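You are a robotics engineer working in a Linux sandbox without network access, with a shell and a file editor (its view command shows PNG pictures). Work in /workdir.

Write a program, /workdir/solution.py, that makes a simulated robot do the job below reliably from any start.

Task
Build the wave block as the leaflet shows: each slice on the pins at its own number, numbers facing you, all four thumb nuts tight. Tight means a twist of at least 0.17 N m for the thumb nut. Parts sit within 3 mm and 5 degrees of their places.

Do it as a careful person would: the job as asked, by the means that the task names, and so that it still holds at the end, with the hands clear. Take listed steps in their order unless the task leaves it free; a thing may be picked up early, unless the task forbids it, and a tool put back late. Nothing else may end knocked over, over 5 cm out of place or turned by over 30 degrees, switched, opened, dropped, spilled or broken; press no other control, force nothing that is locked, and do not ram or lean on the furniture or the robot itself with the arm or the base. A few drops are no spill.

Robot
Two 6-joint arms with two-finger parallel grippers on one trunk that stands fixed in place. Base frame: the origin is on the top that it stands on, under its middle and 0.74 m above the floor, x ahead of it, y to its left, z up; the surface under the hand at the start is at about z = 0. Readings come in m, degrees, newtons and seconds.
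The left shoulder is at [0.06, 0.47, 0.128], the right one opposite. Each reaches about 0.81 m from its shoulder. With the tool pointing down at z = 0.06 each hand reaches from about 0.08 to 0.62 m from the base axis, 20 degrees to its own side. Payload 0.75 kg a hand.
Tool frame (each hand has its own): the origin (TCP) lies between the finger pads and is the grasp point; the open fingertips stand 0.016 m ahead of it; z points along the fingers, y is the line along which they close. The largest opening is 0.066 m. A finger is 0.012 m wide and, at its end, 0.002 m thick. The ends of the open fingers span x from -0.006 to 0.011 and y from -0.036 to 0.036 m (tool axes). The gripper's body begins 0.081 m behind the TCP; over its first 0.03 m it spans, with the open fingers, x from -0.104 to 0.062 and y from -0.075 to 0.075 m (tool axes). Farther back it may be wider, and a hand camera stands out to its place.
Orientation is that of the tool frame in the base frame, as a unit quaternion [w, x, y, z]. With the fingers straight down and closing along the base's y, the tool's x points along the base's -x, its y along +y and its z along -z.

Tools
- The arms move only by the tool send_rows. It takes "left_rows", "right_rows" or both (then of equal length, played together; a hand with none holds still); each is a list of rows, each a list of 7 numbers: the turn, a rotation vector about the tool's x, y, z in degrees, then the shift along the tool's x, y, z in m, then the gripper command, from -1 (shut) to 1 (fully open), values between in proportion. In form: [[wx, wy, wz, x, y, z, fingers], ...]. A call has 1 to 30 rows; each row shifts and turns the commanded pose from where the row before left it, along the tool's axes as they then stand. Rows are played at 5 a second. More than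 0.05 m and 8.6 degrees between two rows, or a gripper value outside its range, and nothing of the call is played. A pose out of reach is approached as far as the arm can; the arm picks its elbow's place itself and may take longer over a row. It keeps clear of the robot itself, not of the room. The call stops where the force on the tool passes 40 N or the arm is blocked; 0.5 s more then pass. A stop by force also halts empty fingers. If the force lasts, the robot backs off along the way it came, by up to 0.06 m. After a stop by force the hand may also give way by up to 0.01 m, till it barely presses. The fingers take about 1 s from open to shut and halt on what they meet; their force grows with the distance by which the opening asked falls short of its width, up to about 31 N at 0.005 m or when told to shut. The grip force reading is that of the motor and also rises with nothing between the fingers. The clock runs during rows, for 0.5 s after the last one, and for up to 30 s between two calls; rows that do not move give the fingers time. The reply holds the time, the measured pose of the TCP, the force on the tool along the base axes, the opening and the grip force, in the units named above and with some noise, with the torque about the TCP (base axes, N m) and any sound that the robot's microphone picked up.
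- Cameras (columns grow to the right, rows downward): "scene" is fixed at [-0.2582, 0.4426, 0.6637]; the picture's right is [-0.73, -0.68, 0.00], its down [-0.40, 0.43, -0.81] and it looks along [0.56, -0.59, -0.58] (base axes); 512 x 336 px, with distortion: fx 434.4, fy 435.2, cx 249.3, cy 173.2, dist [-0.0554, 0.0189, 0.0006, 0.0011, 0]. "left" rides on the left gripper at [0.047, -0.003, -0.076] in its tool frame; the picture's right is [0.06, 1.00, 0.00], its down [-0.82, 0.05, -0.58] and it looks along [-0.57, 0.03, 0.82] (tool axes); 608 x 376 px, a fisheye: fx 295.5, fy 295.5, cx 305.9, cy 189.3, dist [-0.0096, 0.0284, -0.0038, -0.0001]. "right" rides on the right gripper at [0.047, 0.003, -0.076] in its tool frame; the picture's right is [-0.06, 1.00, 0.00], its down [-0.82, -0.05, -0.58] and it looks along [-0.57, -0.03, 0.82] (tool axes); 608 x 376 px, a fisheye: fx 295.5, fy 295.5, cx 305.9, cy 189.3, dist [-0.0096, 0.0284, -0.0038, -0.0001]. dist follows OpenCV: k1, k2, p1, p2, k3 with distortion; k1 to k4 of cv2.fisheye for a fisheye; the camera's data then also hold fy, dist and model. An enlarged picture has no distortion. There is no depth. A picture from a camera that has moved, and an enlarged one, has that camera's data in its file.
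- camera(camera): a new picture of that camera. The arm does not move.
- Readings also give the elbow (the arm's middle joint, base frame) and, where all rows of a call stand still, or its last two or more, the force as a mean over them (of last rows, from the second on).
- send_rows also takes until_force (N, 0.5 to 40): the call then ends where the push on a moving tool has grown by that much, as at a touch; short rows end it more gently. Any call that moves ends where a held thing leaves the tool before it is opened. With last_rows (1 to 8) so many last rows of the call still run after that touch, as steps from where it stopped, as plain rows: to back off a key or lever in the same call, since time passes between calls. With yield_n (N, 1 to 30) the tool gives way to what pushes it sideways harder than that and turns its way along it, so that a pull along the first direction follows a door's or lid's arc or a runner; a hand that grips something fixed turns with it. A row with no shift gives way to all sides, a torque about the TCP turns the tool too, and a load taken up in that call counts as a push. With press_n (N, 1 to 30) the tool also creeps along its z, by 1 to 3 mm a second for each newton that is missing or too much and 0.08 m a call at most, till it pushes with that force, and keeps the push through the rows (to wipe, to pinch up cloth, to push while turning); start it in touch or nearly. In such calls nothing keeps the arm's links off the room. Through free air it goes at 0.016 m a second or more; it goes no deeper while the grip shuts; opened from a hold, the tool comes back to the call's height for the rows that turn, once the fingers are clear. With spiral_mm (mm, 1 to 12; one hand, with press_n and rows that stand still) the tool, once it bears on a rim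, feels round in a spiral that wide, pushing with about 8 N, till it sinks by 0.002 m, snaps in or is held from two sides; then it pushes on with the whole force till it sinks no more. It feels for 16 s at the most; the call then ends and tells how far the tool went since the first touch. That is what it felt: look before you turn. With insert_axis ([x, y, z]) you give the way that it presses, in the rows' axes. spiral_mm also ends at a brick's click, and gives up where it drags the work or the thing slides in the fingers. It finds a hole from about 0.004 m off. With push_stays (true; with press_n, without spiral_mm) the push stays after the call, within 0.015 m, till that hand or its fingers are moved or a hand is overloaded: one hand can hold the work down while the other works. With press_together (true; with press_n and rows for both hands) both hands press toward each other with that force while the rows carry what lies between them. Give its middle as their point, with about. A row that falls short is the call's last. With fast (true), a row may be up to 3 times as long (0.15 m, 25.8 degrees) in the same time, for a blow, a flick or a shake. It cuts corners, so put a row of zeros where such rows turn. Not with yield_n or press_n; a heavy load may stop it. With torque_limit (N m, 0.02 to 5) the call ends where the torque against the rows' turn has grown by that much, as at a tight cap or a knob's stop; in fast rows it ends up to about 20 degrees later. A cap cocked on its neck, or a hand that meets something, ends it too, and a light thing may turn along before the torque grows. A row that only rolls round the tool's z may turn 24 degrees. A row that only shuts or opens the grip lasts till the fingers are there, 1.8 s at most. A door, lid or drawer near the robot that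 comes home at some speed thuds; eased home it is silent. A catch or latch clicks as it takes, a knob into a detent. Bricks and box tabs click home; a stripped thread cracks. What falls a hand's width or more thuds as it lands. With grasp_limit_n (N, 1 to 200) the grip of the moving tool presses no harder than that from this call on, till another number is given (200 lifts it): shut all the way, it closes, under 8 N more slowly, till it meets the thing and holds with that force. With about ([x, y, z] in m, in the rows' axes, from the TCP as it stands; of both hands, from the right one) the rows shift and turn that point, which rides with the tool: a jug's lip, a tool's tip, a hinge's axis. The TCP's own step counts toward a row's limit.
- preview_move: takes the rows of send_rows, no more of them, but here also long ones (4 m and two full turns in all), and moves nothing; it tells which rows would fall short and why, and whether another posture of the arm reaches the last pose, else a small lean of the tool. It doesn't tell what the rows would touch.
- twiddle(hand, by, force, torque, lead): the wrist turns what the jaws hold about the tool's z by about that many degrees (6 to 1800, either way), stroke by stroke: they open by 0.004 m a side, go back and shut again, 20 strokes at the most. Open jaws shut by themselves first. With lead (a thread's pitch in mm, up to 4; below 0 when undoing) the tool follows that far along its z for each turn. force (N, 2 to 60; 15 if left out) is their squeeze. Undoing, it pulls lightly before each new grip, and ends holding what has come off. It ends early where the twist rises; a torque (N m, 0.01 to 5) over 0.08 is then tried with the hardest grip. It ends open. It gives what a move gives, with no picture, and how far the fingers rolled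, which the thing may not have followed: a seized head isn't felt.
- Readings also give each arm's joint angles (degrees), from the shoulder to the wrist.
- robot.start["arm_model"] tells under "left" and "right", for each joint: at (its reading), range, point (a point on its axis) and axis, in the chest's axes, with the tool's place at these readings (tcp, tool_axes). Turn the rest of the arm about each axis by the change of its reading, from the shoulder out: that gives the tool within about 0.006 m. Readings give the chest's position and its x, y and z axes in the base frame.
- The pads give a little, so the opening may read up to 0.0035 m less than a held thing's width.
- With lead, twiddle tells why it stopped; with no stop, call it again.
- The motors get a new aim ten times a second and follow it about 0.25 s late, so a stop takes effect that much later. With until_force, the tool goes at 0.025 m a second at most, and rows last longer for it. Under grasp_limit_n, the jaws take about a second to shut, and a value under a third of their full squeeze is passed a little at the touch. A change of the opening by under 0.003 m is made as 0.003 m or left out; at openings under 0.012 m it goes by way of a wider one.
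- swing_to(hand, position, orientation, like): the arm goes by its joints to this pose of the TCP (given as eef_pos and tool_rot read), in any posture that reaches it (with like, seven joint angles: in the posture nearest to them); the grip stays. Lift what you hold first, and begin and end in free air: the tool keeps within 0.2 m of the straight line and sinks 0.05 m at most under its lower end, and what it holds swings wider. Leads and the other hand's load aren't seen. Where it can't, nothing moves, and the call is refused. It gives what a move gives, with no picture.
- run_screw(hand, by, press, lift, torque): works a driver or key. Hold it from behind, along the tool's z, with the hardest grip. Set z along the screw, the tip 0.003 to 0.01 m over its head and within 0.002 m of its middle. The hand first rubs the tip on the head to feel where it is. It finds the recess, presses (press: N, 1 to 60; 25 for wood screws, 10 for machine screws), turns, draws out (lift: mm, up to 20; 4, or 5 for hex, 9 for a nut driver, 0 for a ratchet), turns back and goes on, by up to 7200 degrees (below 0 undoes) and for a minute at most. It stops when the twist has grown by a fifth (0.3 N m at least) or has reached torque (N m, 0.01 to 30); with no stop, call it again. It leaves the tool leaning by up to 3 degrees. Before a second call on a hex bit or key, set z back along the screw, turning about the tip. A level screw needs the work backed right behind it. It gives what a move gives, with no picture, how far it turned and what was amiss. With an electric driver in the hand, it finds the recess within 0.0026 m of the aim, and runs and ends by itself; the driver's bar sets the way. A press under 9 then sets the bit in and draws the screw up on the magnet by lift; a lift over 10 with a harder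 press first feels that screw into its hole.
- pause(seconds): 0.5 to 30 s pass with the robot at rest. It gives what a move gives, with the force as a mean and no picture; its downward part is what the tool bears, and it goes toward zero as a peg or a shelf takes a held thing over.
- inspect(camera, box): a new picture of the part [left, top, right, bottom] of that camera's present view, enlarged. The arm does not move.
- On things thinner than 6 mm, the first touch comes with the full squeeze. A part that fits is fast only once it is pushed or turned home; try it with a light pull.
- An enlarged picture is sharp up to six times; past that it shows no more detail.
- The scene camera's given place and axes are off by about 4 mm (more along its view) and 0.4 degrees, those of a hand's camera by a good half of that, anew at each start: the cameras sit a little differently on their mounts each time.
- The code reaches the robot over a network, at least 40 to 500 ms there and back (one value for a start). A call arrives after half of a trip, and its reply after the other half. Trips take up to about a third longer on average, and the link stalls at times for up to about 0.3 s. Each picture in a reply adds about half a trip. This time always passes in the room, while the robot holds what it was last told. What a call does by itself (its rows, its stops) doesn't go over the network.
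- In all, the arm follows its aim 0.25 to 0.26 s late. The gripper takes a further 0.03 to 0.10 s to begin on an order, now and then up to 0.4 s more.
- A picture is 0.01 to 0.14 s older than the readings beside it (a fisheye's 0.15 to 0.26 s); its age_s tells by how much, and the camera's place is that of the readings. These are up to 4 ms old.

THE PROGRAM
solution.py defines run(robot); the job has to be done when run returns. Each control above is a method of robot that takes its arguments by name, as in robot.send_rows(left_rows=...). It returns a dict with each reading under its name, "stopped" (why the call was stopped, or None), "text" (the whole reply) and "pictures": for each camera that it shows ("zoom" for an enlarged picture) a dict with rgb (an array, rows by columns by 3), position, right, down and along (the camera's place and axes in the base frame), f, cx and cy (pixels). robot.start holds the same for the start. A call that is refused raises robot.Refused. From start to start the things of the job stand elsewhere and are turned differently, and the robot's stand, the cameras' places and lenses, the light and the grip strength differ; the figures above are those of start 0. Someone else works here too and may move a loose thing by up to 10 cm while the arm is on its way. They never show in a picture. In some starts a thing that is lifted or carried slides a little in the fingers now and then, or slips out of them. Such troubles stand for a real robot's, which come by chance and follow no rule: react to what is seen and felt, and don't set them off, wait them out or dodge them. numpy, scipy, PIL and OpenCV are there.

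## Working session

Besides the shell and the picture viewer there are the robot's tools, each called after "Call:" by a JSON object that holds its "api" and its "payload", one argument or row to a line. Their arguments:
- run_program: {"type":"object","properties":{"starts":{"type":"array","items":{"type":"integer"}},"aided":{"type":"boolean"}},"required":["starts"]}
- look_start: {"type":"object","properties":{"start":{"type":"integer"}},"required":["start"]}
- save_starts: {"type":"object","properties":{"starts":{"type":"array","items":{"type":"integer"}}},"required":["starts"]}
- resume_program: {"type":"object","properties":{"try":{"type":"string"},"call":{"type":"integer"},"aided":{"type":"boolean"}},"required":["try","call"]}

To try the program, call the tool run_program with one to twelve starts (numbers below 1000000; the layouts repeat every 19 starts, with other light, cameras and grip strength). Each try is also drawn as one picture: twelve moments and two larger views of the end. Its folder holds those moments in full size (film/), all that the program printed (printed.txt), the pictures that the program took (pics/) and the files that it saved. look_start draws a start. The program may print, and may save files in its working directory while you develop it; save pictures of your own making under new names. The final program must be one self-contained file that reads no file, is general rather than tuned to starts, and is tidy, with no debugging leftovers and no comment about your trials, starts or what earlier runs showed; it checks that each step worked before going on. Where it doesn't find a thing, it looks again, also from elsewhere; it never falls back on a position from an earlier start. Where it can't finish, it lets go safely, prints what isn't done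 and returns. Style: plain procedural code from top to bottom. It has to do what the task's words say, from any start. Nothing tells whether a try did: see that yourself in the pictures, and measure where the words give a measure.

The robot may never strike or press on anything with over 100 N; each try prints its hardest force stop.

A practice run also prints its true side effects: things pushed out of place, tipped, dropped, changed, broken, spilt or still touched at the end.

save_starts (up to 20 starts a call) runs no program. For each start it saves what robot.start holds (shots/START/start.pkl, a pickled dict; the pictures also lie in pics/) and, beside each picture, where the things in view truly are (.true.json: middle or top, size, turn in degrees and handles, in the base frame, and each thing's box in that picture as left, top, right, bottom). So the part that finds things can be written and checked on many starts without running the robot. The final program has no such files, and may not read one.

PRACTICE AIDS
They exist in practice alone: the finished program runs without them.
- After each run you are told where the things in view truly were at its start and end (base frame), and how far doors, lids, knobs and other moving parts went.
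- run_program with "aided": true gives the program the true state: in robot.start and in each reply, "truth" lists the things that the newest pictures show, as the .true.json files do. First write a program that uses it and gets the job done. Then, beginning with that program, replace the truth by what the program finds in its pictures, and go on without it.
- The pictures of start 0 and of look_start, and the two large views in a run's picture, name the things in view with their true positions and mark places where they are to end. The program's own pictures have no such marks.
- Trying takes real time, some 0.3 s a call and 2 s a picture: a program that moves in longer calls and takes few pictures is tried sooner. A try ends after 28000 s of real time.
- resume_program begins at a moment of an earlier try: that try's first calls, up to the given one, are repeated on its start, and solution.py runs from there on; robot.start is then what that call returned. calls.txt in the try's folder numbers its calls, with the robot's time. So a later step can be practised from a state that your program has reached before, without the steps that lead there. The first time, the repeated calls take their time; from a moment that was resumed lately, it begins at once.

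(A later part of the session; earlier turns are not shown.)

```bash
cd /workdir && cat src/40_arm.py src/45_room.py src/50_camera.py
```

```text
# ---------------------------------------------------------------- the arms

def pointing(yaw, lean=0.0, side=0.0):
    """Tool axes: straight down with the camera looking along yaw, then leant back and to the side."""
    return turn("z", yaw) @ turn("y", lean) @ turn("x", side) @ DOWN


def arm_points(arm, joints):
    """Elbow, wrist and the tool's pose for these joint angles."""
    rotation = turn("z", joints[0]) @ turn("y", joints[1])
    elbow = arm["shoulder"] + rotation @ UPPER_ARM
    rotation = rotation @ turn("y", joints[2])
    wrist = elbow + rotation[:, 2] * FOREARM
    rotation = rotation @ turn("z", joints[3]) @ turn("y", joints[4]) @ turn("z", joints[5])
    return elbow, wrist, frame(wrist + rotation[:, 2] * WRIST_TO_TCP, rotation)


def solve_joints(arm, pose):
    """Joint angles with the elbow up that put the tool there, or as near as the arm's length lets it."""
    x, y, z = pose[:3, 3] - pose[:3, 2] * WRIST_TO_TCP - arm["shoulder"]
    upper, crook = math.hypot(UPPER_ARM[0], UPPER_ARM[2]), math.atan2(UPPER_ARM[0], UPPER_ARM[2])
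    span = min(max(math.sqrt(x * x + y * y + z * z), 0.02), upper + FOREARM - 1e-6)
    swing = math.degrees(math.atan2(y, x))
    rise = math.acos((upper ** 2 + span ** 2 - FOREARM ** 2) / (2 * upper * span))
    shoulder = math.degrees(math.atan2(math.hypot(x, y), z) - rise - crook)
    elbow = math.degrees(math.acos((span ** 2 - upper ** 2 - FOREARM ** 2) / (2 * upper * FOREARM)) + crook)
    rest = (turn("z", swing) @ turn("y", shoulder + elbow)).T @ pose[:3, :3]
    wrist = math.atan2(rest[1, 2], rest[0, 2]), math.acos(min(1.0, rest[2, 2])), math.atan2(rest[2, 1], -rest[2, 0])
    return np.array([swing, shoulder, elbow, *np.degrees(wrist)])


def tool_at(arm, joints):
    """Where the fingers truly are at these joint readings."""
    return arm_points(arm, joints + arm["offsets"])[2] @ arm["tweak"]


def joints_for(arm, pose, margin=0.0):
    """The joint readings at which the fingers truly are at this pose, or None out of reach."""
    true = solve_joints(arm, pose @ inverse(arm["tweak"]))
    joints = true - arm["offsets"]
    within = np.all(joints > JOINT_LOW + margin) and np.all(joints < JOINT_HIGH - margin)
    return joints if within and true[2] > STRAIGHT_ELBOW else None


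def take_readings(job, reply):
    for hand, arm in job["arms"].items():
        w, x, y, z = reply[hand + "_tool_rot"]
        arm["read"] = frame(reply[hand + "_eef_pos"], Rotation.from_quat([x, y, z, w]).as_matrix())
        arm["joints"] = solve_joints(arm, arm["read"])
        arm["pose"] = tool_at(arm, arm["joints"])
        arm["gap"] = reply[hand + "_finger_gap"]
        arm["force"] = np.array(reply.get(hand + "_mean force", reply[hand + "_wrist_force"]))
        arm["torque"] = np.array(reply[hand + "_torque"])
        if arm["held"]:
            arm["held"]["pose"] = arm["pose"] @ arm["hold"]


def new_arm(start, hand):
    chest = frame(start["chest position"], np.array(start["chest axes"]).T)
    return {"hand": hand, "shoulder": carry(chest, start["arm_model"][hand]["point"][1]),
            "offsets": np.zeros(6), "tweak": np.eye(4), "mount": np.eye(4), "bias": np.zeros(6),
            "heading": np.zeros(6), "aim known": True, "grip": 1.0, "held": None, "hold": None, "grasp": None,
            "sightings": [], "failures": []}


def aim_for(arm, joints):
    """The aim that brings the joints here: it leads them against their weight and the friction they meet."""
    elbow, wrist, tool = arm_points(arm, joints)
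    upper, fore, hand = np.diff([arm["shoulder"], elbow, wrist, tool[:3, 3]], axis=0) @ turn("z", joints[0])[:, 0]
    levers = np.array([0, upper + 0.7 * fore + 0.15 * hand, fore + 0.2 * hand, 0, 0, 0])
    lead = arm["heading"] * (JOINT_FRICTION + FRICTION_PER_LEVER * np.abs(levers)) - SAG_PER_LEVER * levers
    return arm_points(arm, joints + lead + arm["bias"])[2]


def rows_between(start, end, grip, count):
    step = step_of(inverse(start) @ end) / count
    return [[*map(float, np.degrees(step[3:])), *map(float, rotation_of(step[3:] * index).T @ step[:3]), float(grip)]
            for index in range(count)]


def aims_along(arm, path):
    aims = []
    for before, joints in zip([arm["joints"]] + path, path):
        arm["heading"] = np.clip((joints - before) / 0.1, -1, 1)
        aims.append(aim_for(arm, joints))
    return aims


def take_reply(job, reply, hands):
    """Keep a move's readings; returns why it stopped, or None."""
    take_readings(job, reply)
    for hand in hands:
        if reply["stopped"]:
            lose_aim(job["arms"][hand])
        elif hand + " hand out of reach" in reply["text"]:
            note('short', reply['text'][reply['text'].find(hand + " hand out of reach"):][:200].replace('\n',' '))
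            job["arms"][hand]["aim known"] = False
    return reply["stopped"]


def play(job, paths, still=0, free=True, **options):
    """Lead each hand that has a path through its joint angles; returns why it stopped, or None."""
    arms = [job["arms"][hand] for hand in paths]
    rows = {arm["hand"]: [] for arm in arms}
    for aims in zip(*(aims_along(arm, paths[arm["hand"]]) for arm in arms)):
        sizes = [apart(arm["aim"], aim) for arm, aim in zip(arms, aims)]
        count = max(int(max(shift / ROW_SHIFT, angle / ROW_TURN)) + 1 for shift, angle in sizes)
        for arm, aim in zip(arms, aims):
            rows[arm["hand"]] += rows_between(arm["aim"], aim, arm["grip"], count)
            arm["aim"] = aim
    for arm in arms:
        rows[arm["hand"]] += [[0.0] * 6 + [float(arm["grip"])]] * still
    for first in range(0, len(rows[arms[0]["hand"]]), ROWS_PER_CALL):
        batch = {hand + "_rows": part[first:first + ROWS_PER_CALL] for hand, part in rows.items()}
        stop = take_reply(job, job["robot"].send_rows(**batch, **options), paths)
        if stop:
            return stop
    for arm in arms if free else ():
        miss = paths[arm["hand"]][-1] - arm["joints"]
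        if arm["aim known"] and np.abs(miss).max() < 3.0:
            arm["bias"] = np.clip(arm["bias"] + 0.5 * np.clip(miss, -1.0, 1.0), -3.0, 3.0)
        else:
            arm.update({"aim": aim_for(arm, arm["joints"]), "aim known": True})
    return None


def lose_aim(arm):
    """After a stop or a call that has led the hand by itself, its aim is only roughly known till its next free move."""
    arm.update({"heading": np.zeros(6), "aim known": False})
    arm["aim"] = aim_for(arm, arm["joints"])


def joint_line(arm, start, end, shift=0.04, angle=7.0):
    """Evenly spaced joint angles after start and up to end, about one row apart."""
    poses = [arm_points(arm, start + (end - start) * share)[2] for share in np.linspace(0, 1, 7)]
    sizes = np.array([apart(first, second) for first, second in zip(poses, poses[1:])])
    count = int(6 * (sizes / [shift, angle]).max()) + 1
    return [start + (end - start) * (index + 1) / count for index in range(count)]


def blend(start, end, share):
    step = step_of(inverse(start) @ end)
    return start @ pose_of(step * share)


def straight_line(arm, start, end, count, margin=0.0):
    """Joint angles along a straight way of the tool, or None if the arm can't follow it."""
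    path = [joints_for(arm, blend(start, end, (index + 1) / count), margin) for index in range(count)]
    if any(joints is None for joints in path):
        return None
    first = joints_for(arm, start, -4.0)
    return None if first is None or np.abs(np.diff([first] + path, axis=0)).max() > 60 else path


def glide(job, goals, pace=0.012, **options):
    """Move the hands straight to their goals, by about pace (m) a row; returns why they stopped, or None."""
    arms = [job["arms"][hand] for hand in goals]
    sizes = [apart(arm["pose"], goals[arm["hand"]]) for arm in arms]
    count = max(int(max(shift / pace, angle / 5.0)) + 1 for shift, angle in sizes)
    paths = {arm["hand"]: straight_line(arm, arm["pose"], goals[arm["hand"]], count, -3.0) for arm in arms}
    if any(path is None for path in paths.values()):
        return "out of reach"
    return play(job, paths, **options)


def settle(job, goals, shift=0.0006, angle=0.4, tries=4):
    """Nudge the hands till the readings put them at their goals; returns whether they are."""
    for attempt in range(tries + 1):
        sizes = [apart(job["arms"][hand]["pose"], goal) for hand, goal in goals.items()]
        note('   settle', attempt, *[(job["arms"][hand]["pose"][:3,3]-goal[:3,3])*1000 for hand, goal in goals.items()], sizes[0][1])
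        if all(size[0] < shift and size[1] < angle for size in sizes):
            return True
        if attempt == tries or glide(job, goals, still=1):
            return False


def grip_for(gap):
    return float(np.clip(2 * gap / FULL_GAP - 1, -1, 1))


def set_gap(job, hands, gap):
    """Open or shut the fingers where they are; a gap of 0 grips with the whole force."""
    for hand in hands:
        job["arms"][hand]["grip"] = grip_for(gap)
    take_reply(job, job["robot"].send_rows(**{hand + "_rows": [[0.0] * 6 + [grip_for(gap)]] for hand in hands}), hands)


def roll(job, hand, degrees, gap, pace, **options):
    """Set the fingers, then roll the tool about its own axis by pace degrees a row; returns why it stopped, or None."""
    arm = job["arms"][hand]
    arm["grip"], count = grip_for(gap), int(abs(degrees) / pace - 1e-6) + 1
    arm["aim"] = arm["aim"] @ frame(rotation=turn("z", degrees))
    rows = [[0.0] * 6 + [arm["grip"]]] + [[0.0, 0.0, float(degrees / count), 0.0, 0.0, 0.0, arm["grip"]]] * count
    return take_reply(job, job["robot"].send_rows(**{hand + "_rows": rows}, **options), [hand])


# ---------------------------------------------------------------- keeping clear of things

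def skin_of(solids, spacing):
    """Points about spacing apart on the solids' surfaces, their corners and edges included."""
    corners, edges, faces = [solid["corners"] for solid in solids], [], []
    for body in corners:
        for a, b, c in body[ConvexHull(body).simplices]:
            count = int(2 * np.linalg.norm([b - a, c - a, c - b], axis=1).max() / spacing) + 1
            u, v = np.array([(u, v) for u in range(count + 1) for v in range(count + 1 - u)]).T
            points = a + (u[:, None] * (b - a) + v[:, None] * (c - a)) / count
            edges.append(points[(u == 0) | (v == 0) | (u + v == count)])
            faces.append(points)
    points = np.vstack(corners + edges + faces)
    return np.vstack(corners + [points[np.unique(np.round(points / spacing), axis=0, return_index=True)[1]]])


def hand_skin(job, gap):
    fingers = job["finger skin"] + [0, gap / 2, 0]
    return np.vstack([fingers, fingers * [1, -1, 1], job["palm skin"]])


def load_skin(job, arm):
    """The hand with what it holds, in the tool's frame."""
    skin = hand_skin(job, arm["gap"] if arm["held"] else max(arm["gap"], (arm["grip"] + 1) * FULL_GAP / 2))
    return np.vstack([skin, carry(arm["hold"], arm["held"]["shape"]["skin"])]) if arm["held"] else skin


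def room_bodies(arms):
    """The wall behind the table with the trunk, and the room that the robot keeps round its arms' bases."""
    posts = [((0, 0), TRUNK_PROFILE)] + [(arm["shoulder"][:2], profile) for arm in arms.values() for profile in BASE_PROFILES]
    solids = [solid_of(np.vstack([circle(x, y, z, radius, 16) for radius, z in profile])) for (x, y), profile in posts]
    return [([box(WORK_AREA[1], 1.5, -1, 1, 0, 1), solids[0]], np.eye(4)), (solids[1:], np.eye(4))]


def arm_bodies(arm):
    """An arm's hand and forearm."""
    links = arm_points(arm, arm["joints"] + arm["offsets"])[:2]
    forearm = solid_of(np.vstack([point + box(*[-0.03, 0.03] * 3)["corners"] for point in links]))
    return [([box(*limits) for limits in HAND_BOXES] + finger_solids(arm["gap"]), arm["pose"]), ([forearm], np.eye(4))]


def resting(job):
    """All things that aren't in a hand."""
    held = [arm["held"] for arm in job["arms"].values()]
    return [part for part in job["parts"] + job["fixtures"] if not any(part is one for one in held)]


def loose_parts(job, kind=None):
    return [part for part in resting(job) if part["kind"] in KIT and part["place"] is None and kind in (None, part["kind"])]


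def bodies_of(parts, but=None):
    return [(part["shape"]["solids"], part["pose"]) for part in parts if part is not but]


def distances(points, bodies, enough=0.02):
    """How far each point is at least from the bodies, up to enough; below 0 inside them."""
    layout, points = points.shape[:-1], points.reshape(-1, 3)
    room = np.full(len(points), enough)
    low, high = points.min(0) - enough, points.max(0) + enough
    for solids, pose in bodies:
        for solid in solids:
            corners = carry(pose, solid["corners"])
            first, last = corners.min(0), corners.max(0)
            if np.any(first > high) or np.any(last < low):
                continue
            near = np.nonzero(points[:, 2] < last[2] + enough)[0]
            for axis in (0, 1):
                along = points[near, axis]
                near = near[(along > first[axis] - enough) & (along < last[axis] + enough)]
            beyond = carry(inverse(pose), points[near]) @ solid["planes"][:, :3].T + solid["planes"][:, 3]
            room[near] = np.minimum(room[near], beyond.max(1))
    return room.reshape(layout)


def carried(poses, skin):
    poses = np.array(poses)
    return skin @ poses[:, :3, :3].transpose(0, 2, 1) + poses[:, None, :3, 3]


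def clearances(job, poses, skin, bodies):
    """The room that is left around the skin at each pose, and the height of its lowest point."""
    points = carried(poses, skin)
    clutter = sample(job["clutter"], (points[..., 1::-1] - (WORK_AREA[2], WORK_AREA[0])) / CLUTTER_CELL, True)
    room = np.minimum(distances(points, bodies + job["room"]), np.where(clutter > 0, points[..., 2] - clutter, 1.0))
    return room.min(1), points[..., 2].min(1)


def way_up(arm, pose, height, back=0.0):
    """Joint angles that draw the tool back and take it up to a height, inward where the reach ends; or None."""
    inward = unit((arm["shoulder"] - pose[:3, 3]) * [1, 1, 0])
    path = [joints_for(arm, pose, -5.0)]
    for _ in range(round(back / 0.01)):
        pose = pose @ frame((0, 0, -0.01))
        path.append(joints_for(arm, pose, -2.0))
    while path[-1] is not None and pose[2, 3] < height - 1e-6:
        pose = raised(pose, min(0.008 + 0.006 * len(path), 0.03, height - pose[2, 3]))
        for _ in range(10):
            joints = joints_for(arm, pose, -2.0)
            if joints is not None:
                break
            pose = frame(0.005 * inward) @ pose
        path.append(joints)
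    return None if any(joints is None for joints in path) else path


def path_room(job, arm, path, skin, bodies):
    """Clearance and lowest height at the joint angles of a path and half way between them."""
    steps = path + [(first + second) / 2 for first, second in zip(path, path[1:])]
    return clearances(job, [tool_at(arm, joints) for joints in steps], skin, bodies)


def home_of(arm):
    return frame(arm["shoulder"] * [1, 1, 0] + HOME, DOWN)


def way_out(job, arm, pose, height, backs, need, skin, bodies):
    """A clear way from a pose up to a height at which the hand has the room that it needs, or None."""
    for back in backs:
        leg = way_up(arm, pose, height, back)
        if leg and clearances(job, [tool_at(arm, leg[-1])], skin, bodies)[0][0] >= need:
            room = path_room(job, arm, leg, skin, bodies)[0]
            if room.min() > min(room[0], 0.004) - 0.0025:
                return leg
    return None


def find_route(job, arm, goal):
    """A clear way to the goal in three legs of joint angles: up, across and down; or None."""
    other = job["arms"][HANDS[arm["hand"] == HANDS[0]]]
    skin, bodies = load_skin(job, arm), bodies_of(resting(job)) + arm_bodies(other)
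    ends, home = [arm["pose"], goal], joints_for(arm, home_of(arm))
    safe = TRAVEL_HEIGHT if np.linalg.norm((goal - arm["pose"])[:2, 3]) > 0.06 else TRAVEL_ROOM
    choices = [(safe, [0.0], [], TRAVEL_ROOM)]
    for need in (TRAVEL_ROOM, TRAVEL_ROOM / 2):
        choices += [(safe, BACKS, [], need), (safe, BACKS, [home], need), (TRAVEL_ROOM, BACKS, [], need)]
    for floor, backs, detour, need in choices:
        lowest = [max(end[2, 3], end[2, 3] + floor + 0.001 - carry(end, skin)[:, 2].min()) for end in ends]
        for height in np.arange(min(lowest), 0.37, 0.02):
            up, down = (way_out(job, arm, end, height, backs, need, skin, bodies) for end in ends)
            if up is None or down is None:
                continue
            across = [up[-1]]
            for joints in detour + [down[-1]]:
                across += joint_line(arm, across[-1], joints)
            room, low = path_room(job, arm, across, skin, bodies)
            if room.min() >= need and low.min() >= floor:
                return up[1:], across[1:], down[-2::-1]
    return None


def travel(job, hand, goal, careful=False):
    """Take the hand to a pose over whatever is in the way; returns why it didn't get there, or None."""
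    arm = job["arms"][hand]
    route = find_route(job, arm, goal)
    if route is None:
        note('no route', hand, arm['pose'][:3,3], goal[:3,3])
        return "no clear way"
    up, across, down = route
    path = up + up[-1:] + across
    if careful and down:
        stop = play(job, {hand: path}, still=1)
        if stop or not settle(job, {hand: tool_at(arm, path[-1])}, 0.002, 1.0) and is_astray(arm, path[-1]):
            return stop or "fell short"
        path = down
    elif down:
        path += across[-1:] + down
    return play(job, {hand: path}, still=1) or ("fell short" if is_astray(arm, path[-1]) else None)


def is_astray(arm, joints):
    shift, angle = apart(arm["pose"], tool_at(arm, joints))
    return shift > 0.02 or angle > 6


def rise(job, hand, by):
    """Lift the hand straight up; returns why it stopped, or None."""
    arm = job["arms"][hand]
    path = way_up(arm, arm["pose"], arm["pose"][2, 3] + by)
    return play(job, {hand: path[1:]}) if path else "out of reach"


def make_way_for(job, hand):
    """Send the other hand home, out of this one's way."""
    for arm in job["arms"].values():
        if arm["hand"] != hand and apart(arm["pose"], home_of(arm))[0] > 0.05:
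            travel(job, arm["hand"], home_of(arm))

# ---------------------------------------------------------------- the hands' cameras

def paint(view, solids, pose, mask, value, grow):
    for solid in solids:
        corners = solid["corners"]
        chords = corners[:, None, None] + (corners[:, None] - corners[:, None, None]) * np.linspace(0, 0.5, 3)[:, None]
        points = carry(inverse(view["pose"]) @ pose, chords.reshape(-1, 3))
        points = points[unit(points)[:, 2] > 0.2]
        if len(points) < 3:
            continue
        hull = cv2.convexHull(np.round(lens_pixels(view["lens"], points)).astype(np.int32))
        cv2.fillConvexPoly(mask, hull, value)
        if grow:
            cv2.polylines(mask, [hull], True, value, 2 * grow + 1)


def picture_pose(picture):
    axes = np.array([picture["right"], picture["down"], picture["along"]]).T
    return frame(picture["position"], Rotation.from_matrix(axes).as_matrix())


def place_view(arm, view):
    """Set the view's pose in the room from the readings at which it was taken."""
    view["tool"] = tool_at(arm, view["joints"])
    view["pose"] = view["tool"] @ arm["mount"] @ view["in_tool"]


def hand_view(arm, picture):
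    view = make_view(picture, picture_pose(picture))
    in_tool = frame(arm["camera"][:3, 3], arm["read"][:3, :3].T @ view["pose"][:3, :3])
    view.update(hand=arm["hand"], gap=arm["gap"], joints=arm["joints"], in_tool=in_tool)
    place_view(arm, view)
    return view


def mask_fingers(view):
    paint(view, finger_solids(view["gap"]), view["tool"], view["clear"], 0, round(view["lens"]["f"] / 200))
    return view


def mount_camera(arm, picture):
    """Find how the camera sits on the hand from the fingers in its picture."""
    arm["lens"] = make_view(picture, np.eye(4))["lens"]
    arm["camera"] = inverse(arm["read"]) @ picture_pose(picture)
    arm["mount"] = np.eye(4)
    view = hand_view(arm, picture)
    fit = fit_pose([view], finger_shape(arm["gap"]), view["tool"], spread(1.7, 0.25), reaches=(12, 8, 5, 3, 2, 1.5))
    arm["mount"] = inverse(fit["pose"]) @ view["tool"]
    return fit["support"]


def look(job, hand):
    picture = job["robot"].camera(camera=hand)["pictures"][hand]
    return mask_fingers(hand_view(job["arms"][hand], picture))


def camera_at(arm, tool):
    """A view without a picture, to tell what the camera would see with the tool at this pose."""
    return {"lens": arm["lens"], "pose": tool @ arm["mount"] @ arm["camera"]}


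def look_closely(job, hand, points, border=12):
    """An enlarged picture of these points, or None if they are out of view."""
    arm = job["arms"][hand]
    pixels = pixels_of(camera_at(arm, arm["pose"]), np.asarray(points))
    middle, half = (pixels.max(0) + pixels.min(0)) / 2, np.maximum(np.ptp(pixels, axis=0) / 2 + border, 36)
    size = np.array(PICTURE_SIZE)
    low, high = np.clip(middle - half, 0, size), np.clip(middle + half, 0, size)
    if np.any(high - low < 30):
        return None
    picture = job["robot"].inspect(camera=hand, box=[int(value) for value in (*low, *high)])["pictures"]["zoom"]
    return mask_fingers(hand_view(arm, picture))


def viewpoint(target, yaw, lean, distance, ahead=13.0):
    """The tool pose from which the target is seen this many degrees ahead of the fingers' direction."""
    axes = pointing(yaw, lean)
    sight = axes @ turn("y", -ahead)[:, 2]
    return frame(np.asarray(target) - distance * sight - axes @ CAMERA_PLACE, axes)


# ---------------------------------------------------------------- the plate, and the arms' errors

def level_grid(x0, x1, y0, y1, z, cell):
    xs, ys = np.meshgrid(np.arange(x0, x1, cell), np.arange(y0, y1, cell), indexing="ij")
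    return np.stack([xs, ys, np.full_like(xs, z)], -1)


def plate_guesses(view):
    """Poses at which two rows of dark dots in the view match the plate's pins."""
    cell = 0.002
    grid = level_grid(0.0, 0.6, -0.6, 0.4, PLATE_HEIGHT + PIN_HEIGHT / 2, cell)
    grey = view["image"].mean(2)
    around = cv2.morphologyEx(grey, cv2.MORPH_CLOSE, cv2.getStructuringElement(cv2.MORPH_ELLIPSE, (15, 15)))
    dark = np.clip(1 - grey / (around + 10) - 0.3, 0, None) * view["clear"]
    dark = cv2.GaussianBlur(sample(dark.astype(np.float32), pixels_of(view, grid)), (0, 0), 1.2)
    pins = np.array([(pin_x(n), y, 0) for n in range(1, 13) for y in (-ROW_HALF_SPACING, ROW_HALF_SPACING)])
    guesses = []
    for yaw in np.arange(-120, -59, 2.0):
        for scale in (0.95, 1.0, 1.05):
            pattern = np.zeros((141, 141), np.float32)
            for shift, value in ((0, 1.0), (-0.5, -0.5), (0.5, -0.5)):
                cells = carry(upright(0, 0, 0, yaw), pins + [shift * PIN_PITCH, 0, 0])[:, :2] * scale / cell + 70
                np.add.at(pattern, tuple(np.round(cells).astype(int).T), value)
            score = cv2.filter2D(dark, -1, pattern, borderType=cv2.BORDER_CONSTANT)
            best = np.unravel_index(np.argmax(score), score.shape)
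            guesses.append((score[best], upright(*grid[best][:2], 0, yaw)))
    best = max(guesses, key=lambda guess: guess[0])[1]
    return [best @ frame((shift * PIN_PITCH, 0, 0)) for shift in (0, -1, 1, -2, 2)]


def sight_plate(job, view):
    """Fit the plate in a view and keep the fit for the calibration; returns whether it was seen."""
    arm, shape = job["arms"][view["hand"]], job["shapes"]["plate"]
    fits = []
    if len(arm["sightings"]) >= 2:
        fits.append(fit_pose([view], shape, job["plate"], spread(6, 1.5), reaches=(7, 5, 3, 2, 1.5)))
    if len(arm["sightings"]) < 4 and not (fits and fits[0]["support"] > 0.6):
        fits += [fit_pose([view], shape, guess, spread(10, 4), reaches=(6, 5, 4, 3, 2, 1.5))
                 for guess in plate_guesses(view)]
    fit = max(fits, key=lambda fit: fit["support"])
    if fit["support"] < 0.55 or fit["count"] < 150:
        return False
    doubt = np.linalg.inv(0.2 * fit["weight"] + np.eye(6)) + np.diag(spread(0.4, 0.1) ** 2)
    arm["sightings"].append({"joints": view["joints"], "plate": inverse(view["tool"]) @ fit["pose"],
                             "scale": np.linalg.inv(np.linalg.cholesky(doubt))})
    if job["plate"] is None:
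        job["plate"] = upright(*fit["pose"][:2, 3], 0, yaw_of(fit["pose"]))
    calibrate(job)
    return True


def calibrate(job):
    """Find the joints' offsets and the plate's place that agree best with all sightings."""
    arms = list(job["arms"].values())
    doubts = np.concatenate([[0.8, 1.5, 1.5, 3.0, 3.0, 3.0], spread(1.0, 0.25)])

    def misfits(values):
        job["plate"] = upright(values[-3] / 1000, values[-2] / 1000, 0, values[-1])
        errors = [values[:-3]]
        for arm, own in zip(arms, values[:-3].reshape(-1, 12) * doubts):
            arm["offsets"], arm["tweak"] = own[:6], pose_of(own[6:])
            errors += [seen["scale"] @ step_of(inverse(tool_at(arm, seen["joints"]) @ seen["plate"]) @ job["plate"])
                       for seen in arm["sightings"]]
        return np.concatenate(errors)

    start = [np.concatenate([arm["offsets"], step_of(arm["tweak"])]) / doubts for arm in arms]
    start = np.concatenate(start + [job["plate"][:2, 3] * 1000, [yaw_of(job["plate"])]])
    misfits(least_squares(misfits, start, loss="soft_l1", f_scale=2.0, ftol=1e-4, max_nfev=12).x)
    for arm in arms:
        arm["pose"] = tool_at(arm, arm["joints"])
```

```bash
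cd /workdir && cat src/60_find.py src/85_recover.py
```

```text
# ---------------------------------------------------------------- finding the parts

def tones_of(colours):
    """Red against blue, green against both, and brightness, all as logarithms."""
    red, green, blue = np.moveaxis(np.log(colours + 4), -1, 0)
    return np.stack([red - blue, green - (red + blue) / 2, green], -1)


def learn_table_tone(job, hand):
    """The commonest colour that this hand's camera has seen around the plate is the table's."""
    grid = level_grid(0.08, 0.5, -0.5, 0.3, 0, 0.004)
    grid = grid[~np.all(np.abs(carry(inverse(job["plate"]), grid)[..., :2]) < (0.2, 0.08), axis=-1)]
    tones = []
    for view in job["views"]:
        if view["hand"] == hand:
            pixels = pixels_of(view, grid)
            tones.append(tones_of(sample(view["image"], pixels)[sample(view["clear"], pixels, True) > 0]))
    tones = np.vstack(tones)
    tone = np.median(tones, axis=0)
    for width in (0.15, 0.08, 0.05):
        tone = np.median(tones[np.abs(tones[:, 0] - tone[0]) < width], axis=0)
    job["arms"][hand]["table tone"] = tone.astype(np.float32)


def colour_maps(job, view):
    """For each pixel, how surely it shows the bare table, something red and something of brass."""
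    if "colours" not in view:
        warmth, green, light = np.moveaxis(tones_of(view["image"]) - job["arms"][view["hand"]]["table tone"], -1, 0)
        smooth = cv2.GaussianBlur(warmth, (0, 0), 1.0)
        table = np.clip(np.minimum((0.06 - smooth) / 0.03, (smooth + 0.12) / 0.05), 0, 1)
        table *= np.clip((light + 0.65) / 0.2, 0, 1) * (np.abs(green) < 0.1)
        table = cv2.morphologyEx(table, cv2.MORPH_OPEN, np.ones((3, 3), np.uint8))
        warm = np.clip((warmth - 0.6) / 0.3, 0, 1)
        maps = np.dstack([table, warm * (green < -0.1), warm * (green > 0.05), np.ones_like(table)])
        view["colours"] = np.round(maps * view["clear"][..., None] * 255).astype(np.uint8)
    return view["colours"]


def gather(job, views, grid):
    """For each point: how surely it is free, how red and how brassy it looks, and how often it was seen."""
    free, sums = np.zeros(grid.shape[:-1], np.float32), np.zeros(grid.shape[:-1] + (4,), np.float32)
    for view in views:
        seen = sample(colour_maps(job, view), pixels_of(view, grid)) / np.float32(255)
        free = np.maximum(free, seen[..., 0])
        sums += seen
    shares = sums[..., :3] / np.maximum(sums[..., 3:], 1)
    return 0.7 * free + 0.3 * np.minimum(2 * shares[..., 0], 1), shares[..., 1], shares[..., 2], sums[..., 3]


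def block_pattern(half_x, half_y, yaw, rim_weight=0.8):
    """Weights that average a block's footprint and take off the average of a rim around it."""
    reach = int((math.hypot(half_x, half_y) + 0.012) / MAP_CELL)
    cells = (np.indices((2 * reach + 1,) * 2).transpose(1, 2, 0) - reach) * MAP_CELL
    local = np.abs(cells @ turn("z", yaw)[:2, :2])
    beyond = np.maximum(local[..., 0] - half_x, local[..., 1] - half_y)
    inside, rim = np.clip(0.3 - beyond / MAP_CELL, 0, 1), (beyond > 0.002) & (beyond < 0.009)
    return (inside / inside.sum() - rim_weight * rim / rim.sum()).astype(np.float32)


def likely_places(grid, layers, yaws, least, most=30):
    """The best places of a stack of blocks; a layer is (map, weight, half_x, half_y, shift along y)."""
    scores = []
    for yaw in yaws:
        score = 0
        for occupied, weight, half_x, half_y, shift in layers:
            match = cv2.filter2D(occupied, -1, block_pattern(half_x, half_y, yaw), borderType=cv2.BORDER_REPLICATE)
            score = score + weight * np.roll(match, np.round(turn("z", yaw)[:2, 1] * -shift / MAP_CELL).astype(int), (0, 1))
        scores.append(score)
    best, which = np.max(scores, axis=0), np.argmax(scores, axis=0)
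    peaks = np.argwhere((best >= cv2.dilate(best, np.ones((7, 7), np.uint8))) & (best > least))
    places = [(best[x, y], upright(*grid[x, y, :2], 0, yaws[which[x, y]])) for x, y in peaks]
    return sorted(places, key=lambda place: -place[0])[:most]


def best_views(views, shape, pose, blockers, count):
    """The views that show most of a thing at this pose, and largest."""
    points = carry(pose, shape["points"][::4])
    rated = []
    for view in views:
        eye = view["pose"][:3, 3]
        seen = sample(view["clear"], pixels_of(view, points), True) > 0
        if seen.mean() > 0.3:
            share = np.mean(seen & ~hidden(points, eye, blockers))
            sight = eye - pose[:3, 3]
            rated.append((share ** 2 * view["lens"]["f"] * sight[2] / (sight @ sight), share, view))
    return [view for _, share, view in sorted(rated, key=lambda rate: -rate[0])[:count] if share > 0.3]


def slid_to_ends(job, views, part, pose, blockers):
    """A bar's long edges fit anywhere along it, so its pose is slid to where the views show the red to end."""
    if part["kind"] != "bar":
        return pose
    ys, shifts = np.arange(-0.32, 0.32, 0.002), np.arange(-0.15, 0.151, 0.002)
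    line, wrong, reds = carry(pose, ys[:, None] * [0, 1, 0] + [0, 0, FOOT_HEIGHT / 2]), 200 * np.abs(shifts), 0
    for view in views:
        eye, pixels = view["pose"][:3, 3], pixels_of(view, line)
        sights = np.abs((line - eye) @ pose[:3, :3])
        seen = (sample(view["clear"], pixels, True) > 0) & ~hidden(line, eye, blockers)
        red = sample(colour_maps(job, view)[..., 1], pixels) > 127
        covered = np.abs(ys - shifts[:, None]) < BAR_HALF_LENGTH + BAR_HALF_WIDTH * sights[:, 1] / sights[:, ::2].max(1)
        wrong = wrong + (covered != red) @ (seen * (0.5 + 0.5 * red) / np.sum(sights ** 2, axis=1))
        reds += np.sum(seen & red)
    return pose @ frame((0, shifts[wrong.argmin()] * (reds > 15), 0))


def fit_in_views(job, views, part, guess, blockers, sigma):
    """One pose for all good views, then each view's own; returns the pose, its support and the own fits."""
    shape = part["shape"]
    views = best_views(views, shape, guess, blockers, 4)
    if not views:
        return guess, 0.0, []
    pose = fit_pose(views, shape, slid_to_ends(job, views, part, guess, blockers), sigma, blockers, (6, 4, 3, 2))["pose"]
    fits = [(view, fit_pose([view], shape, pose, spread(1.2, 0.5), blockers, (2.5, 1.5))) for view in views]
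    supports = sorted(fit["support"] * min(1.0, fit["count"] / 25) for _, fit in fits)
    return pose, float(np.mean(supports[-2:])), [(view, fit["pose"]) for view, fit in fits]


def number_pattern(number):
    """The print on a slice's top, in cells of 1 mm over x and y, without the outermost millimetre."""
    canvas = np.zeros((176, 72), np.float32)
    text = str(number)
    size = 1.0 if len(text) == 1 else 0.76
    for index, figure in enumerate(text):
        middle = (9 + 7.4 * (index - (len(text) - 1) / 2), 9)
        strokes = [np.round((np.array(stroke) * size + middle) * 4 - 0.5).astype(np.int32) for stroke in FIGURES[figure]]
        cv2.polylines(canvas, strokes, False, 1.0, round(8 * size))
    pattern = cv2.GaussianBlur(cv2.resize(canvas, (18, 44), interpolation=cv2.INTER_AREA), (0, 0), 0.6).T[1:-1, 1:-1]
    return pattern if number % 3 == 2 else -pattern


def number_scores(job, view, pose, blockers):
    """How well the top of a slice at this pose matches each number, as it stands and turned round."""
    scores = np.zeros((12, 2))
    grid = level_grid(-0.0075, 0.008, -0.0205, 0.021, 0, 0.001)
    for number in range(1, 13):
        grid[..., 2] = np.interp(grid[..., 0], (-SLICE_HALF_THICKNESS, SLICE_HALF_THICKNESS), WAVE[number - 1:number + 1])
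        pattern = number_pattern(number)
        for flip in (0, 1):
            points = carry(pose @ upright(0, 0, 0, 180 * flip), grid)
            pixels = pixels_of(view, points)
            seen = sample(view["clear"], pixels, True) > 0
            if seen[:, :18].mean() < 0.7 or hidden(points[8, 4:14:3], view["pose"][:3, 3], blockers).any():
                continue
            tones = tones_of(sample(view["image"], pixels)[seen]) - job["arms"][view["hand"]]["table tone"]
            match = np.corrcoef(tones[:, 2] + 1e-6 * pattern[seen], pattern[seen])[0, 1]
            scores[number - 1, flip] = match - 2 * max(abs(np.median(tones[:, 0]) - SLICE_WARMTH[number % 3]) - 0.06, 0)
    return scores


def new_part(job, kind, pose, number=None, lie=0):
    """A thing at a pose; lie counts the quarter turns that it needs to be upright."""
    return {"kind": kind, "number": number, "shape": job["shapes"][number or kind], "pose": pose, "lie": lie,
            "rest": pose, "place": None, "doubtful": False, "misread": False}


def laid_part(job, kind, lie, spot):
    """A part as it would lie on a spot of the table."""
    return new_part(job, kind, spot @ rest_of(job["shapes"][kind], LIES[kind][lie][0]), lie=lie)


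def at_rest(part):
    return lying_like(part["pose"], part["rest"])


def forget(job, part):
    job["parts"] = [other for other in job["parts"] if other is not part]


def name_of(part):
    return f"slice {part['number']}" if part["number"] else f"a {part['kind']}"


def overlap(first, second, depth):
    """Whether two parts would run into each other by more than this depth."""
    for one, other in ((first, second), (second, first)):
        corners = np.vstack([solid["corners"] for solid in one["shape"]["solids"]])
        inner = corners.mean(0) + np.linspace(0, 0.9, 10)[:, None, None] * (corners - corners.mean(0))
        points = carry(inverse(other["pose"]) @ one["pose"], inner.reshape(-1, 3))
        for solid in other["shape"]["solids"]:
            if np.any((points @ solid["planes"][:, :3].T + solid["planes"][:, 3]).max(1) < -depth):
                return True
    return False


def candidates_in(job, views, area, fallen):
    """What may lie in an area (x0, x1, y0, y1), the likeliest first: kind, spot and the ways to lie there (lie, yaw)."""
    grid = level_grid(*area, 0, MAP_CELL).astype(np.float32)
    free, red, brass, seen = gather(job, views, grid + np.float32([0, 0, 0.009]))
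    low, high = (1 - free) * (seen > 0.5), 1 - gather(job, views, grid + np.float32([0, 0, 0.04]))[0]
    yaws = np.arange(0, 180, 7.5)
    standing = [(low, 0.5, SLICE_HALF_THICKNESS, SLICE_HALF_FOOT, 0), (high, 0.5, SLICE_HALF_THICKNESS, SLICE_HALF_BODY, 0)]
    flat = [(low, 0.5, SLICE_HALF_FOOT, FOOT_HEIGHT / 2, -0.021), (low, 0.7, SLICE_HALF_BODY, 0.02, 0.007)]
    spacer = [(low * (1 - red), 1.0, SPACER_HALF_WIDTH, SPACER_HALF_LENGTH, 0), (high, -0.4, SLICE_HALF_THICKNESS, SLICE_HALF_BODY, 0)]
    stacks = [("slice", standing, yaws, [(0, 0)]),
              ("spacer", spacer, yaws, [(0, 0), (2, 90)]),
              ("bar", [(red, 1.0, BAR_HALF_WIDTH, BAR_HALF_LENGTH, 0)], np.arange(0, 180, 2.0), [(0, 0)]),
              ("nut", [(brass, 1.0, 0.85 * NUT_RADIUS, 0.85 * NUT_RADIUS, 0)], [0.0],
               [(0, 0), (2, 0)] + [(1, yaw) for yaw in range(0, 360, 20)])]
    stacks += [("slice", flat, np.arange(0, 360, 7.5), [(1, 0)])] if fallen else []
    found = [(score, kind, spot, ways if fallen else ways[:1]) for kind, layers, turns, ways in stacks
             for score, spot in likely_places(grid, layers, turns, 0.3, 2 * KIT[kind] + 8)]
    return [candidate[1:] for candidate in sorted(found, key=lambda candidate: -candidate[0])]


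def examine(job, views, part, others):
    """The part as fitted near its pose, with its number and the support that the views give it."""
    blockers = bodies_of(others)
    part["pose"], support, fits = fit_in_views(job, views, part, part["pose"], blockers, level_spread(part["pose"], 5, 5))
    if part["kind"] == "slice" and not part["lie"] and support > 0.4:
        scores = np.sort([number_scores(job, view, pose, blockers) for view, pose in fits], axis=0)
        scores = 0.8 * scores[-1] + 0.2 * scores[-2:].mean(0)
        index, flip = np.unravel_index(np.argmax(scores), scores.shape)
        part.update(number=int(index) + 1, shape=job["shapes"][index + 1], pose=part["pose"] @ upright(0, 0, 0, 180 * flip))
        support = min(support, scores.max())
    return dict(part, support=support)


def lacking(parts, kind):
    return KIT[kind] - sum(part["kind"] == kind for part in parts)


def search(job, views, area, known, fallen):
    """The parts that these views show in an area, besides the known ones; with fallen, also such as aren't upright."""
    found, candidates = [], candidates_in(job, views, area, fallen)
    jogs = [upright(x, y, 0, yaw) for x, y, yaw in ((0, 0, 0), (0.005, 0, 0), (-0.005, 0, 0), (0, 0.008, 0),
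                                                    (0, -0.008, 0), (0, 0, 12), (0, 0, -12))]
    for tries, least in ((jogs[:1], 0.72), (jogs, 0.6)):
        for kind, spot, ways in candidates:
            others = known + found + job["fixtures"]
            if kind == "nut" and distances(spot[:3, 3], bodies_of(job["fixtures"][:1])) < 0.002:
                spot = raised(spot, PLATE_HEIGHT)
            guesses = [laid_part(job, kind, lie, spot @ jog @ upright(0, 0, 0, yaw))
                       for jog in (tries if lacking(others, kind) else ()) for lie, yaw in ways]
            if not guesses or any(overlap(guesses[0], other, 0.005) for other in others):
                continue
            part = max((examine(job, views, guess, others) for guess in guesses), key=lambda part: part["support"])
            taken = part["number"] and any(other["number"] == part["number"] for other in others)
            if part["support"] > least and not taken and not any(overlap(part, other, 0.002) for other in others):
                found.append(part)
    return found


def find_leaflet(job, views):
    """The leaflet behind the plate as a fixture, or None."""
    grid = level_grid(0.3, 0.8, -0.6, 0.3, 0.002, MAP_CELL).astype(np.float32)
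    occupied = cv2.morphologyEx(1 - gather(job, views, grid)[0], cv2.MORPH_CLOSE, np.ones((3, 3), np.uint8))
    layers = [(occupied, 0.5, LEAFLET_HALF_WIDTH, depth, depth) for depth in (0.02, 0.05)]
    shape, best = job["shapes"]["leaflet"], (0.35, None)
    for _, guess in likely_places(grid, layers, np.arange(-120, -59, 2.0), 0.3, 1):
        fit = fit_pose(views, shape, guess, spread((8, 8, 0.5), (1, 0.2, 2)), (), (8, 6, 4, 3))
        note('  leaflet', guess[:2,3], fit['pose'][:2,3], yaw_of(fit['pose']), fit['support'])
        if fit["support"] > best[0]:
            best = fit["support"], new_part(job, "leaflet", upright(*fit["pose"][:2, 3], 0, yaw_of(fit["pose"])))
    return best[1]


def masked(job, views, bodies):
    """The views with these bodies struck out of them."""
    views = [dict(view, colours=colour_maps(job, view).copy(), clear=view["clear"].copy()) for view in views]
    for view in views:
        for solids, pose in bodies:
            paint(view, solids[:4], pose, view["clear"], 0, 3)
        view["colours"][view["clear"] == 0] = 0
    return views


def map_clutter(job, views):
    """Heights of whatever else stands on the table, as far as the views tell them."""
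    grid = level_grid(*WORK_AREA, 0, CLUTTER_CELL).astype(np.float32)
    views = masked(job, views, bodies_of(resting(job)) + job["room"][1:])
    free, _, _, seen = gather(job, views, grid + np.float32([0, 0, 0.012]))
    standing = cv2.morphologyEx(np.uint8((free < 0.3) & (seen > 0.5)), cv2.MORPH_OPEN, np.ones((3, 3), np.uint8)) > 0
    job["standing"] = standing * np.float32(0.025)
    for height in np.arange(0.025, 0.16, 0.015):
        standing &= gather(job, views, grid + np.float32([0, 0, height]))[0] < 0.5
        job["standing"][standing] = height + 0.015
    # What no view sees past, at any height, all the way to the map's side, is the floor beside the table.
    _, patches = cv2.connectedComponents(np.uint8(job["standing"] > 0))
    for patch in set(patches[:, [0, -1]].ravel()) - {0}:
        if standing[patches == patch].mean() > 0.8:
            job["standing"][(patches == patch) & (grid[..., 0] < 0.62)] = 0
    clear_clutter(job, [])


def clear_clutter(job, views):
    """Strike from the clutter what is a known thing after all, and where these views show the bare table."""
    grid = level_grid(*WORK_AREA, 0.008, CLUTTER_CELL).astype(np.float32)
    cells = np.nonzero(job["standing"])
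    if len(cells[0]):
        known = distances(grid[cells], bodies_of(resting(job)) + job["room"], 0.03) < 0.022
        job["standing"][cells] *= ~known & (gather(job, views, grid[cells])[0] < 0.5)
    job["standing"] *= cv2.morphologyEx(np.uint8(job["standing"] > 0), cv2.MORPH_OPEN, np.ones((3, 3), np.uint8))
    job["clutter"] = cv2.dilate(job["standing"], cv2.getStructuringElement(cv2.MORPH_ELLIPSE, (5, 5)))


# ---------------------------------------------------------------- looking again

def viewpoints_for(job, point):
    """Up to four hands and clear poses that show a point on the table, from sides that differ."""
    target, bodies, skin, options = np.append(point[:2], 0.01), bodies_of(resting(job)), hand_skin(job, FULL_GAP), []
    for hand, arm in job["arms"].items():
        x, y, _ = target - arm["shoulder"]
        for yaw in math.degrees(math.atan2(y, x)) + np.arange(-90, 91, 30):
            for lean in (30, 15, 0, -15, -30, -45):
                tool = viewpoint(target, yaw, lean, 0.28)
                joints, eye = joints_for(arm, tool, 4.0), camera_at(arm, tool)["pose"][:3, 3]
                if (joints is not None and joints[2] > 30 and clearances(job, [tool], skin, bodies)[0][0] > TRAVEL_ROOM
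                        and not hidden(target[None], eye, bodies_of(job["fixtures"][1:]) + job["room"])[0]):
                    cost = 0.3 * np.linalg.norm((eye - target)[:2]) + 0.15 * math.hypot(x, y)
                    options.append((hand, tool, np.append(eye, 0.04 * tool[:2, 0]), cost))
    chosen = []
    for _ in range(min(4, len(options))):
        chosen.append(max(options, key=lambda one: min([0.13] + [np.linalg.norm(one[2] - two[2]) for two in chosen]) - one[3]))
    return sorted((option[:2] for option in chosen), key=lambda option: option[0])


def look_around(job, point):
    """Views of a place on the table from several sides."""
    views = []
    for hand, tool in viewpoints_for(job, point):
        make_way_for(job, hand)
        job["arms"][hand]["grip"] = 1.0
        if not travel(job, hand, tool):
            views.append(look(job, hand))
    return views


def search_again(job, point, views):
    """Check the parts that were around a point against new views, and find the ones that are missing."""
    for part in loose_parts(job):
        if np.linalg.norm(part["pose"][:2, 3] - point[:2]) < 0.15:
            others = [other for other in job["parts"] if other is not part and not other["doubtful"]]
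            blockers = bodies_of(others + job["fixtures"])
            pose, support, fits = fit_in_views(job, views, part, at_rest(part), blockers, level_spread(part["pose"], 3, 3))
            note('  again', name_of(part), support, len(fits), (pose[:3,3]-part['pose'][:3,3])*1000)
            if support > 0.6 and not part["misread"]:
                part["pose"], part["doubtful"] = pose, False
            elif part["doubtful"] or len(fits) > 1 and support < GONE:
                forget(job, part)
    area = (point[0] - 0.3, point[0] + 0.3, point[1] - 0.3, point[1] + 0.3)
    found = search(job, masked(job, views, bodies_of(job["parts"])), area, job["parts"], True)
    note('search_again', point[:2], len(views), [(name_of(p), p['lie'], p['pose'][:2,3].round(3).tolist(), round(p['support'],2)) for p in found])
    job["parts"] += found
    clear_clutter(job, views)
    checkpoint(job, 'again')


def fit_below(job, views, part):
    """The pose at which a part has come to lie right under where it was, maybe aslant on pins or studs; or None."""
    blockers, reach = bodies_of(job["parts"] + job["fixtures"], part), np.abs(part["shape"]["skin"][:, 1]).max()
    guesses = [raised(levelled(part["pose"]), height) @ frame(rotation=turn("x", math.degrees(slope / reach)))
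               for height in np.arange(PLATE_HEIGHT, 0.056, 0.007) for slope in (0, -0.006, 0.006, -0.012, 0.012)]
    fits = [fit_in_views(job, views, part, guess, blockers, spread(4, 4)) for guess in guesses]
    pose, support, _ = max(fits, key=lambda fit: fit[1])
    note('  below', name_of(part), support, step_of(inverse(job['plate']) @ pose)/spread(1,1))
    return pose if support > 0.55 else None


def locate(job, part, place):
    """Look from several sides for a part that has left the fingers: on the place that it was bound for, or elsewhere."""
    point, goal = part["pose"][:2, 3], None if place is None or part["kind"] == "nut" else job["plate"] @ place
    views = look_around(job, point)
    pose = fit_below(job, views, part) if goal is not None and np.linalg.norm(goal[:2, 3] - point) < 0.04 else None
    if pose is None:
        forget(job, part)
        search_again(job, point, views)
        find_missing(job, [part["kind"]], point)
    elif np.linalg.norm(carry(pose, part["shape"]["skin"]) - carry(goal, part["shape"]["skin"]), axis=1).max() < 0.005:
        part.update(pose=goal, place=place)
    else:
        part.update(pose=pose, rest=pose)


def find_missing(job, kinds, near):
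    """Look closely at unexplained things, and then all over the table, till no part of these kinds is missing."""
    _, _, sizes, middles = cv2.connectedComponentsWithStats(np.uint8(job["standing"] > 0))
    patches = [middle[::-1] * CLUTTER_CELL + (WORK_AREA[0], WORK_AREA[2])
               for size, middle in zip(sizes[1:, cv2.CC_STAT_AREA], middles[1:]) if size < 600]
    places = [np.array([x, y]) for x in (0.1, 0.28, 0.46) for y in (-0.46, -0.28, -0.1, 0.08, 0.26)]
    patches, places = (sorted(points, key=lambda point: np.linalg.norm(point - near)) for points in (patches, places))
    note('missing', {k: lacking(job['parts'], k) for k in kinds}, np.array(patches))
    for point in patches[:4] + places:
        if not any(lacking(job["parts"], kind) for kind in kinds):
            return
        search_again(job, point, look_around(job, point))


def clear_doubts(job):
    """Look again at each loose part that wasn't where it was thought to be."""
    for part in loose_parts(job):
        if part["doubtful"] and any(part is other for other in job["parts"]):
            search_again(job, part["pose"][:2, 3], look_around(job, part["pose"][:2, 3]))
```

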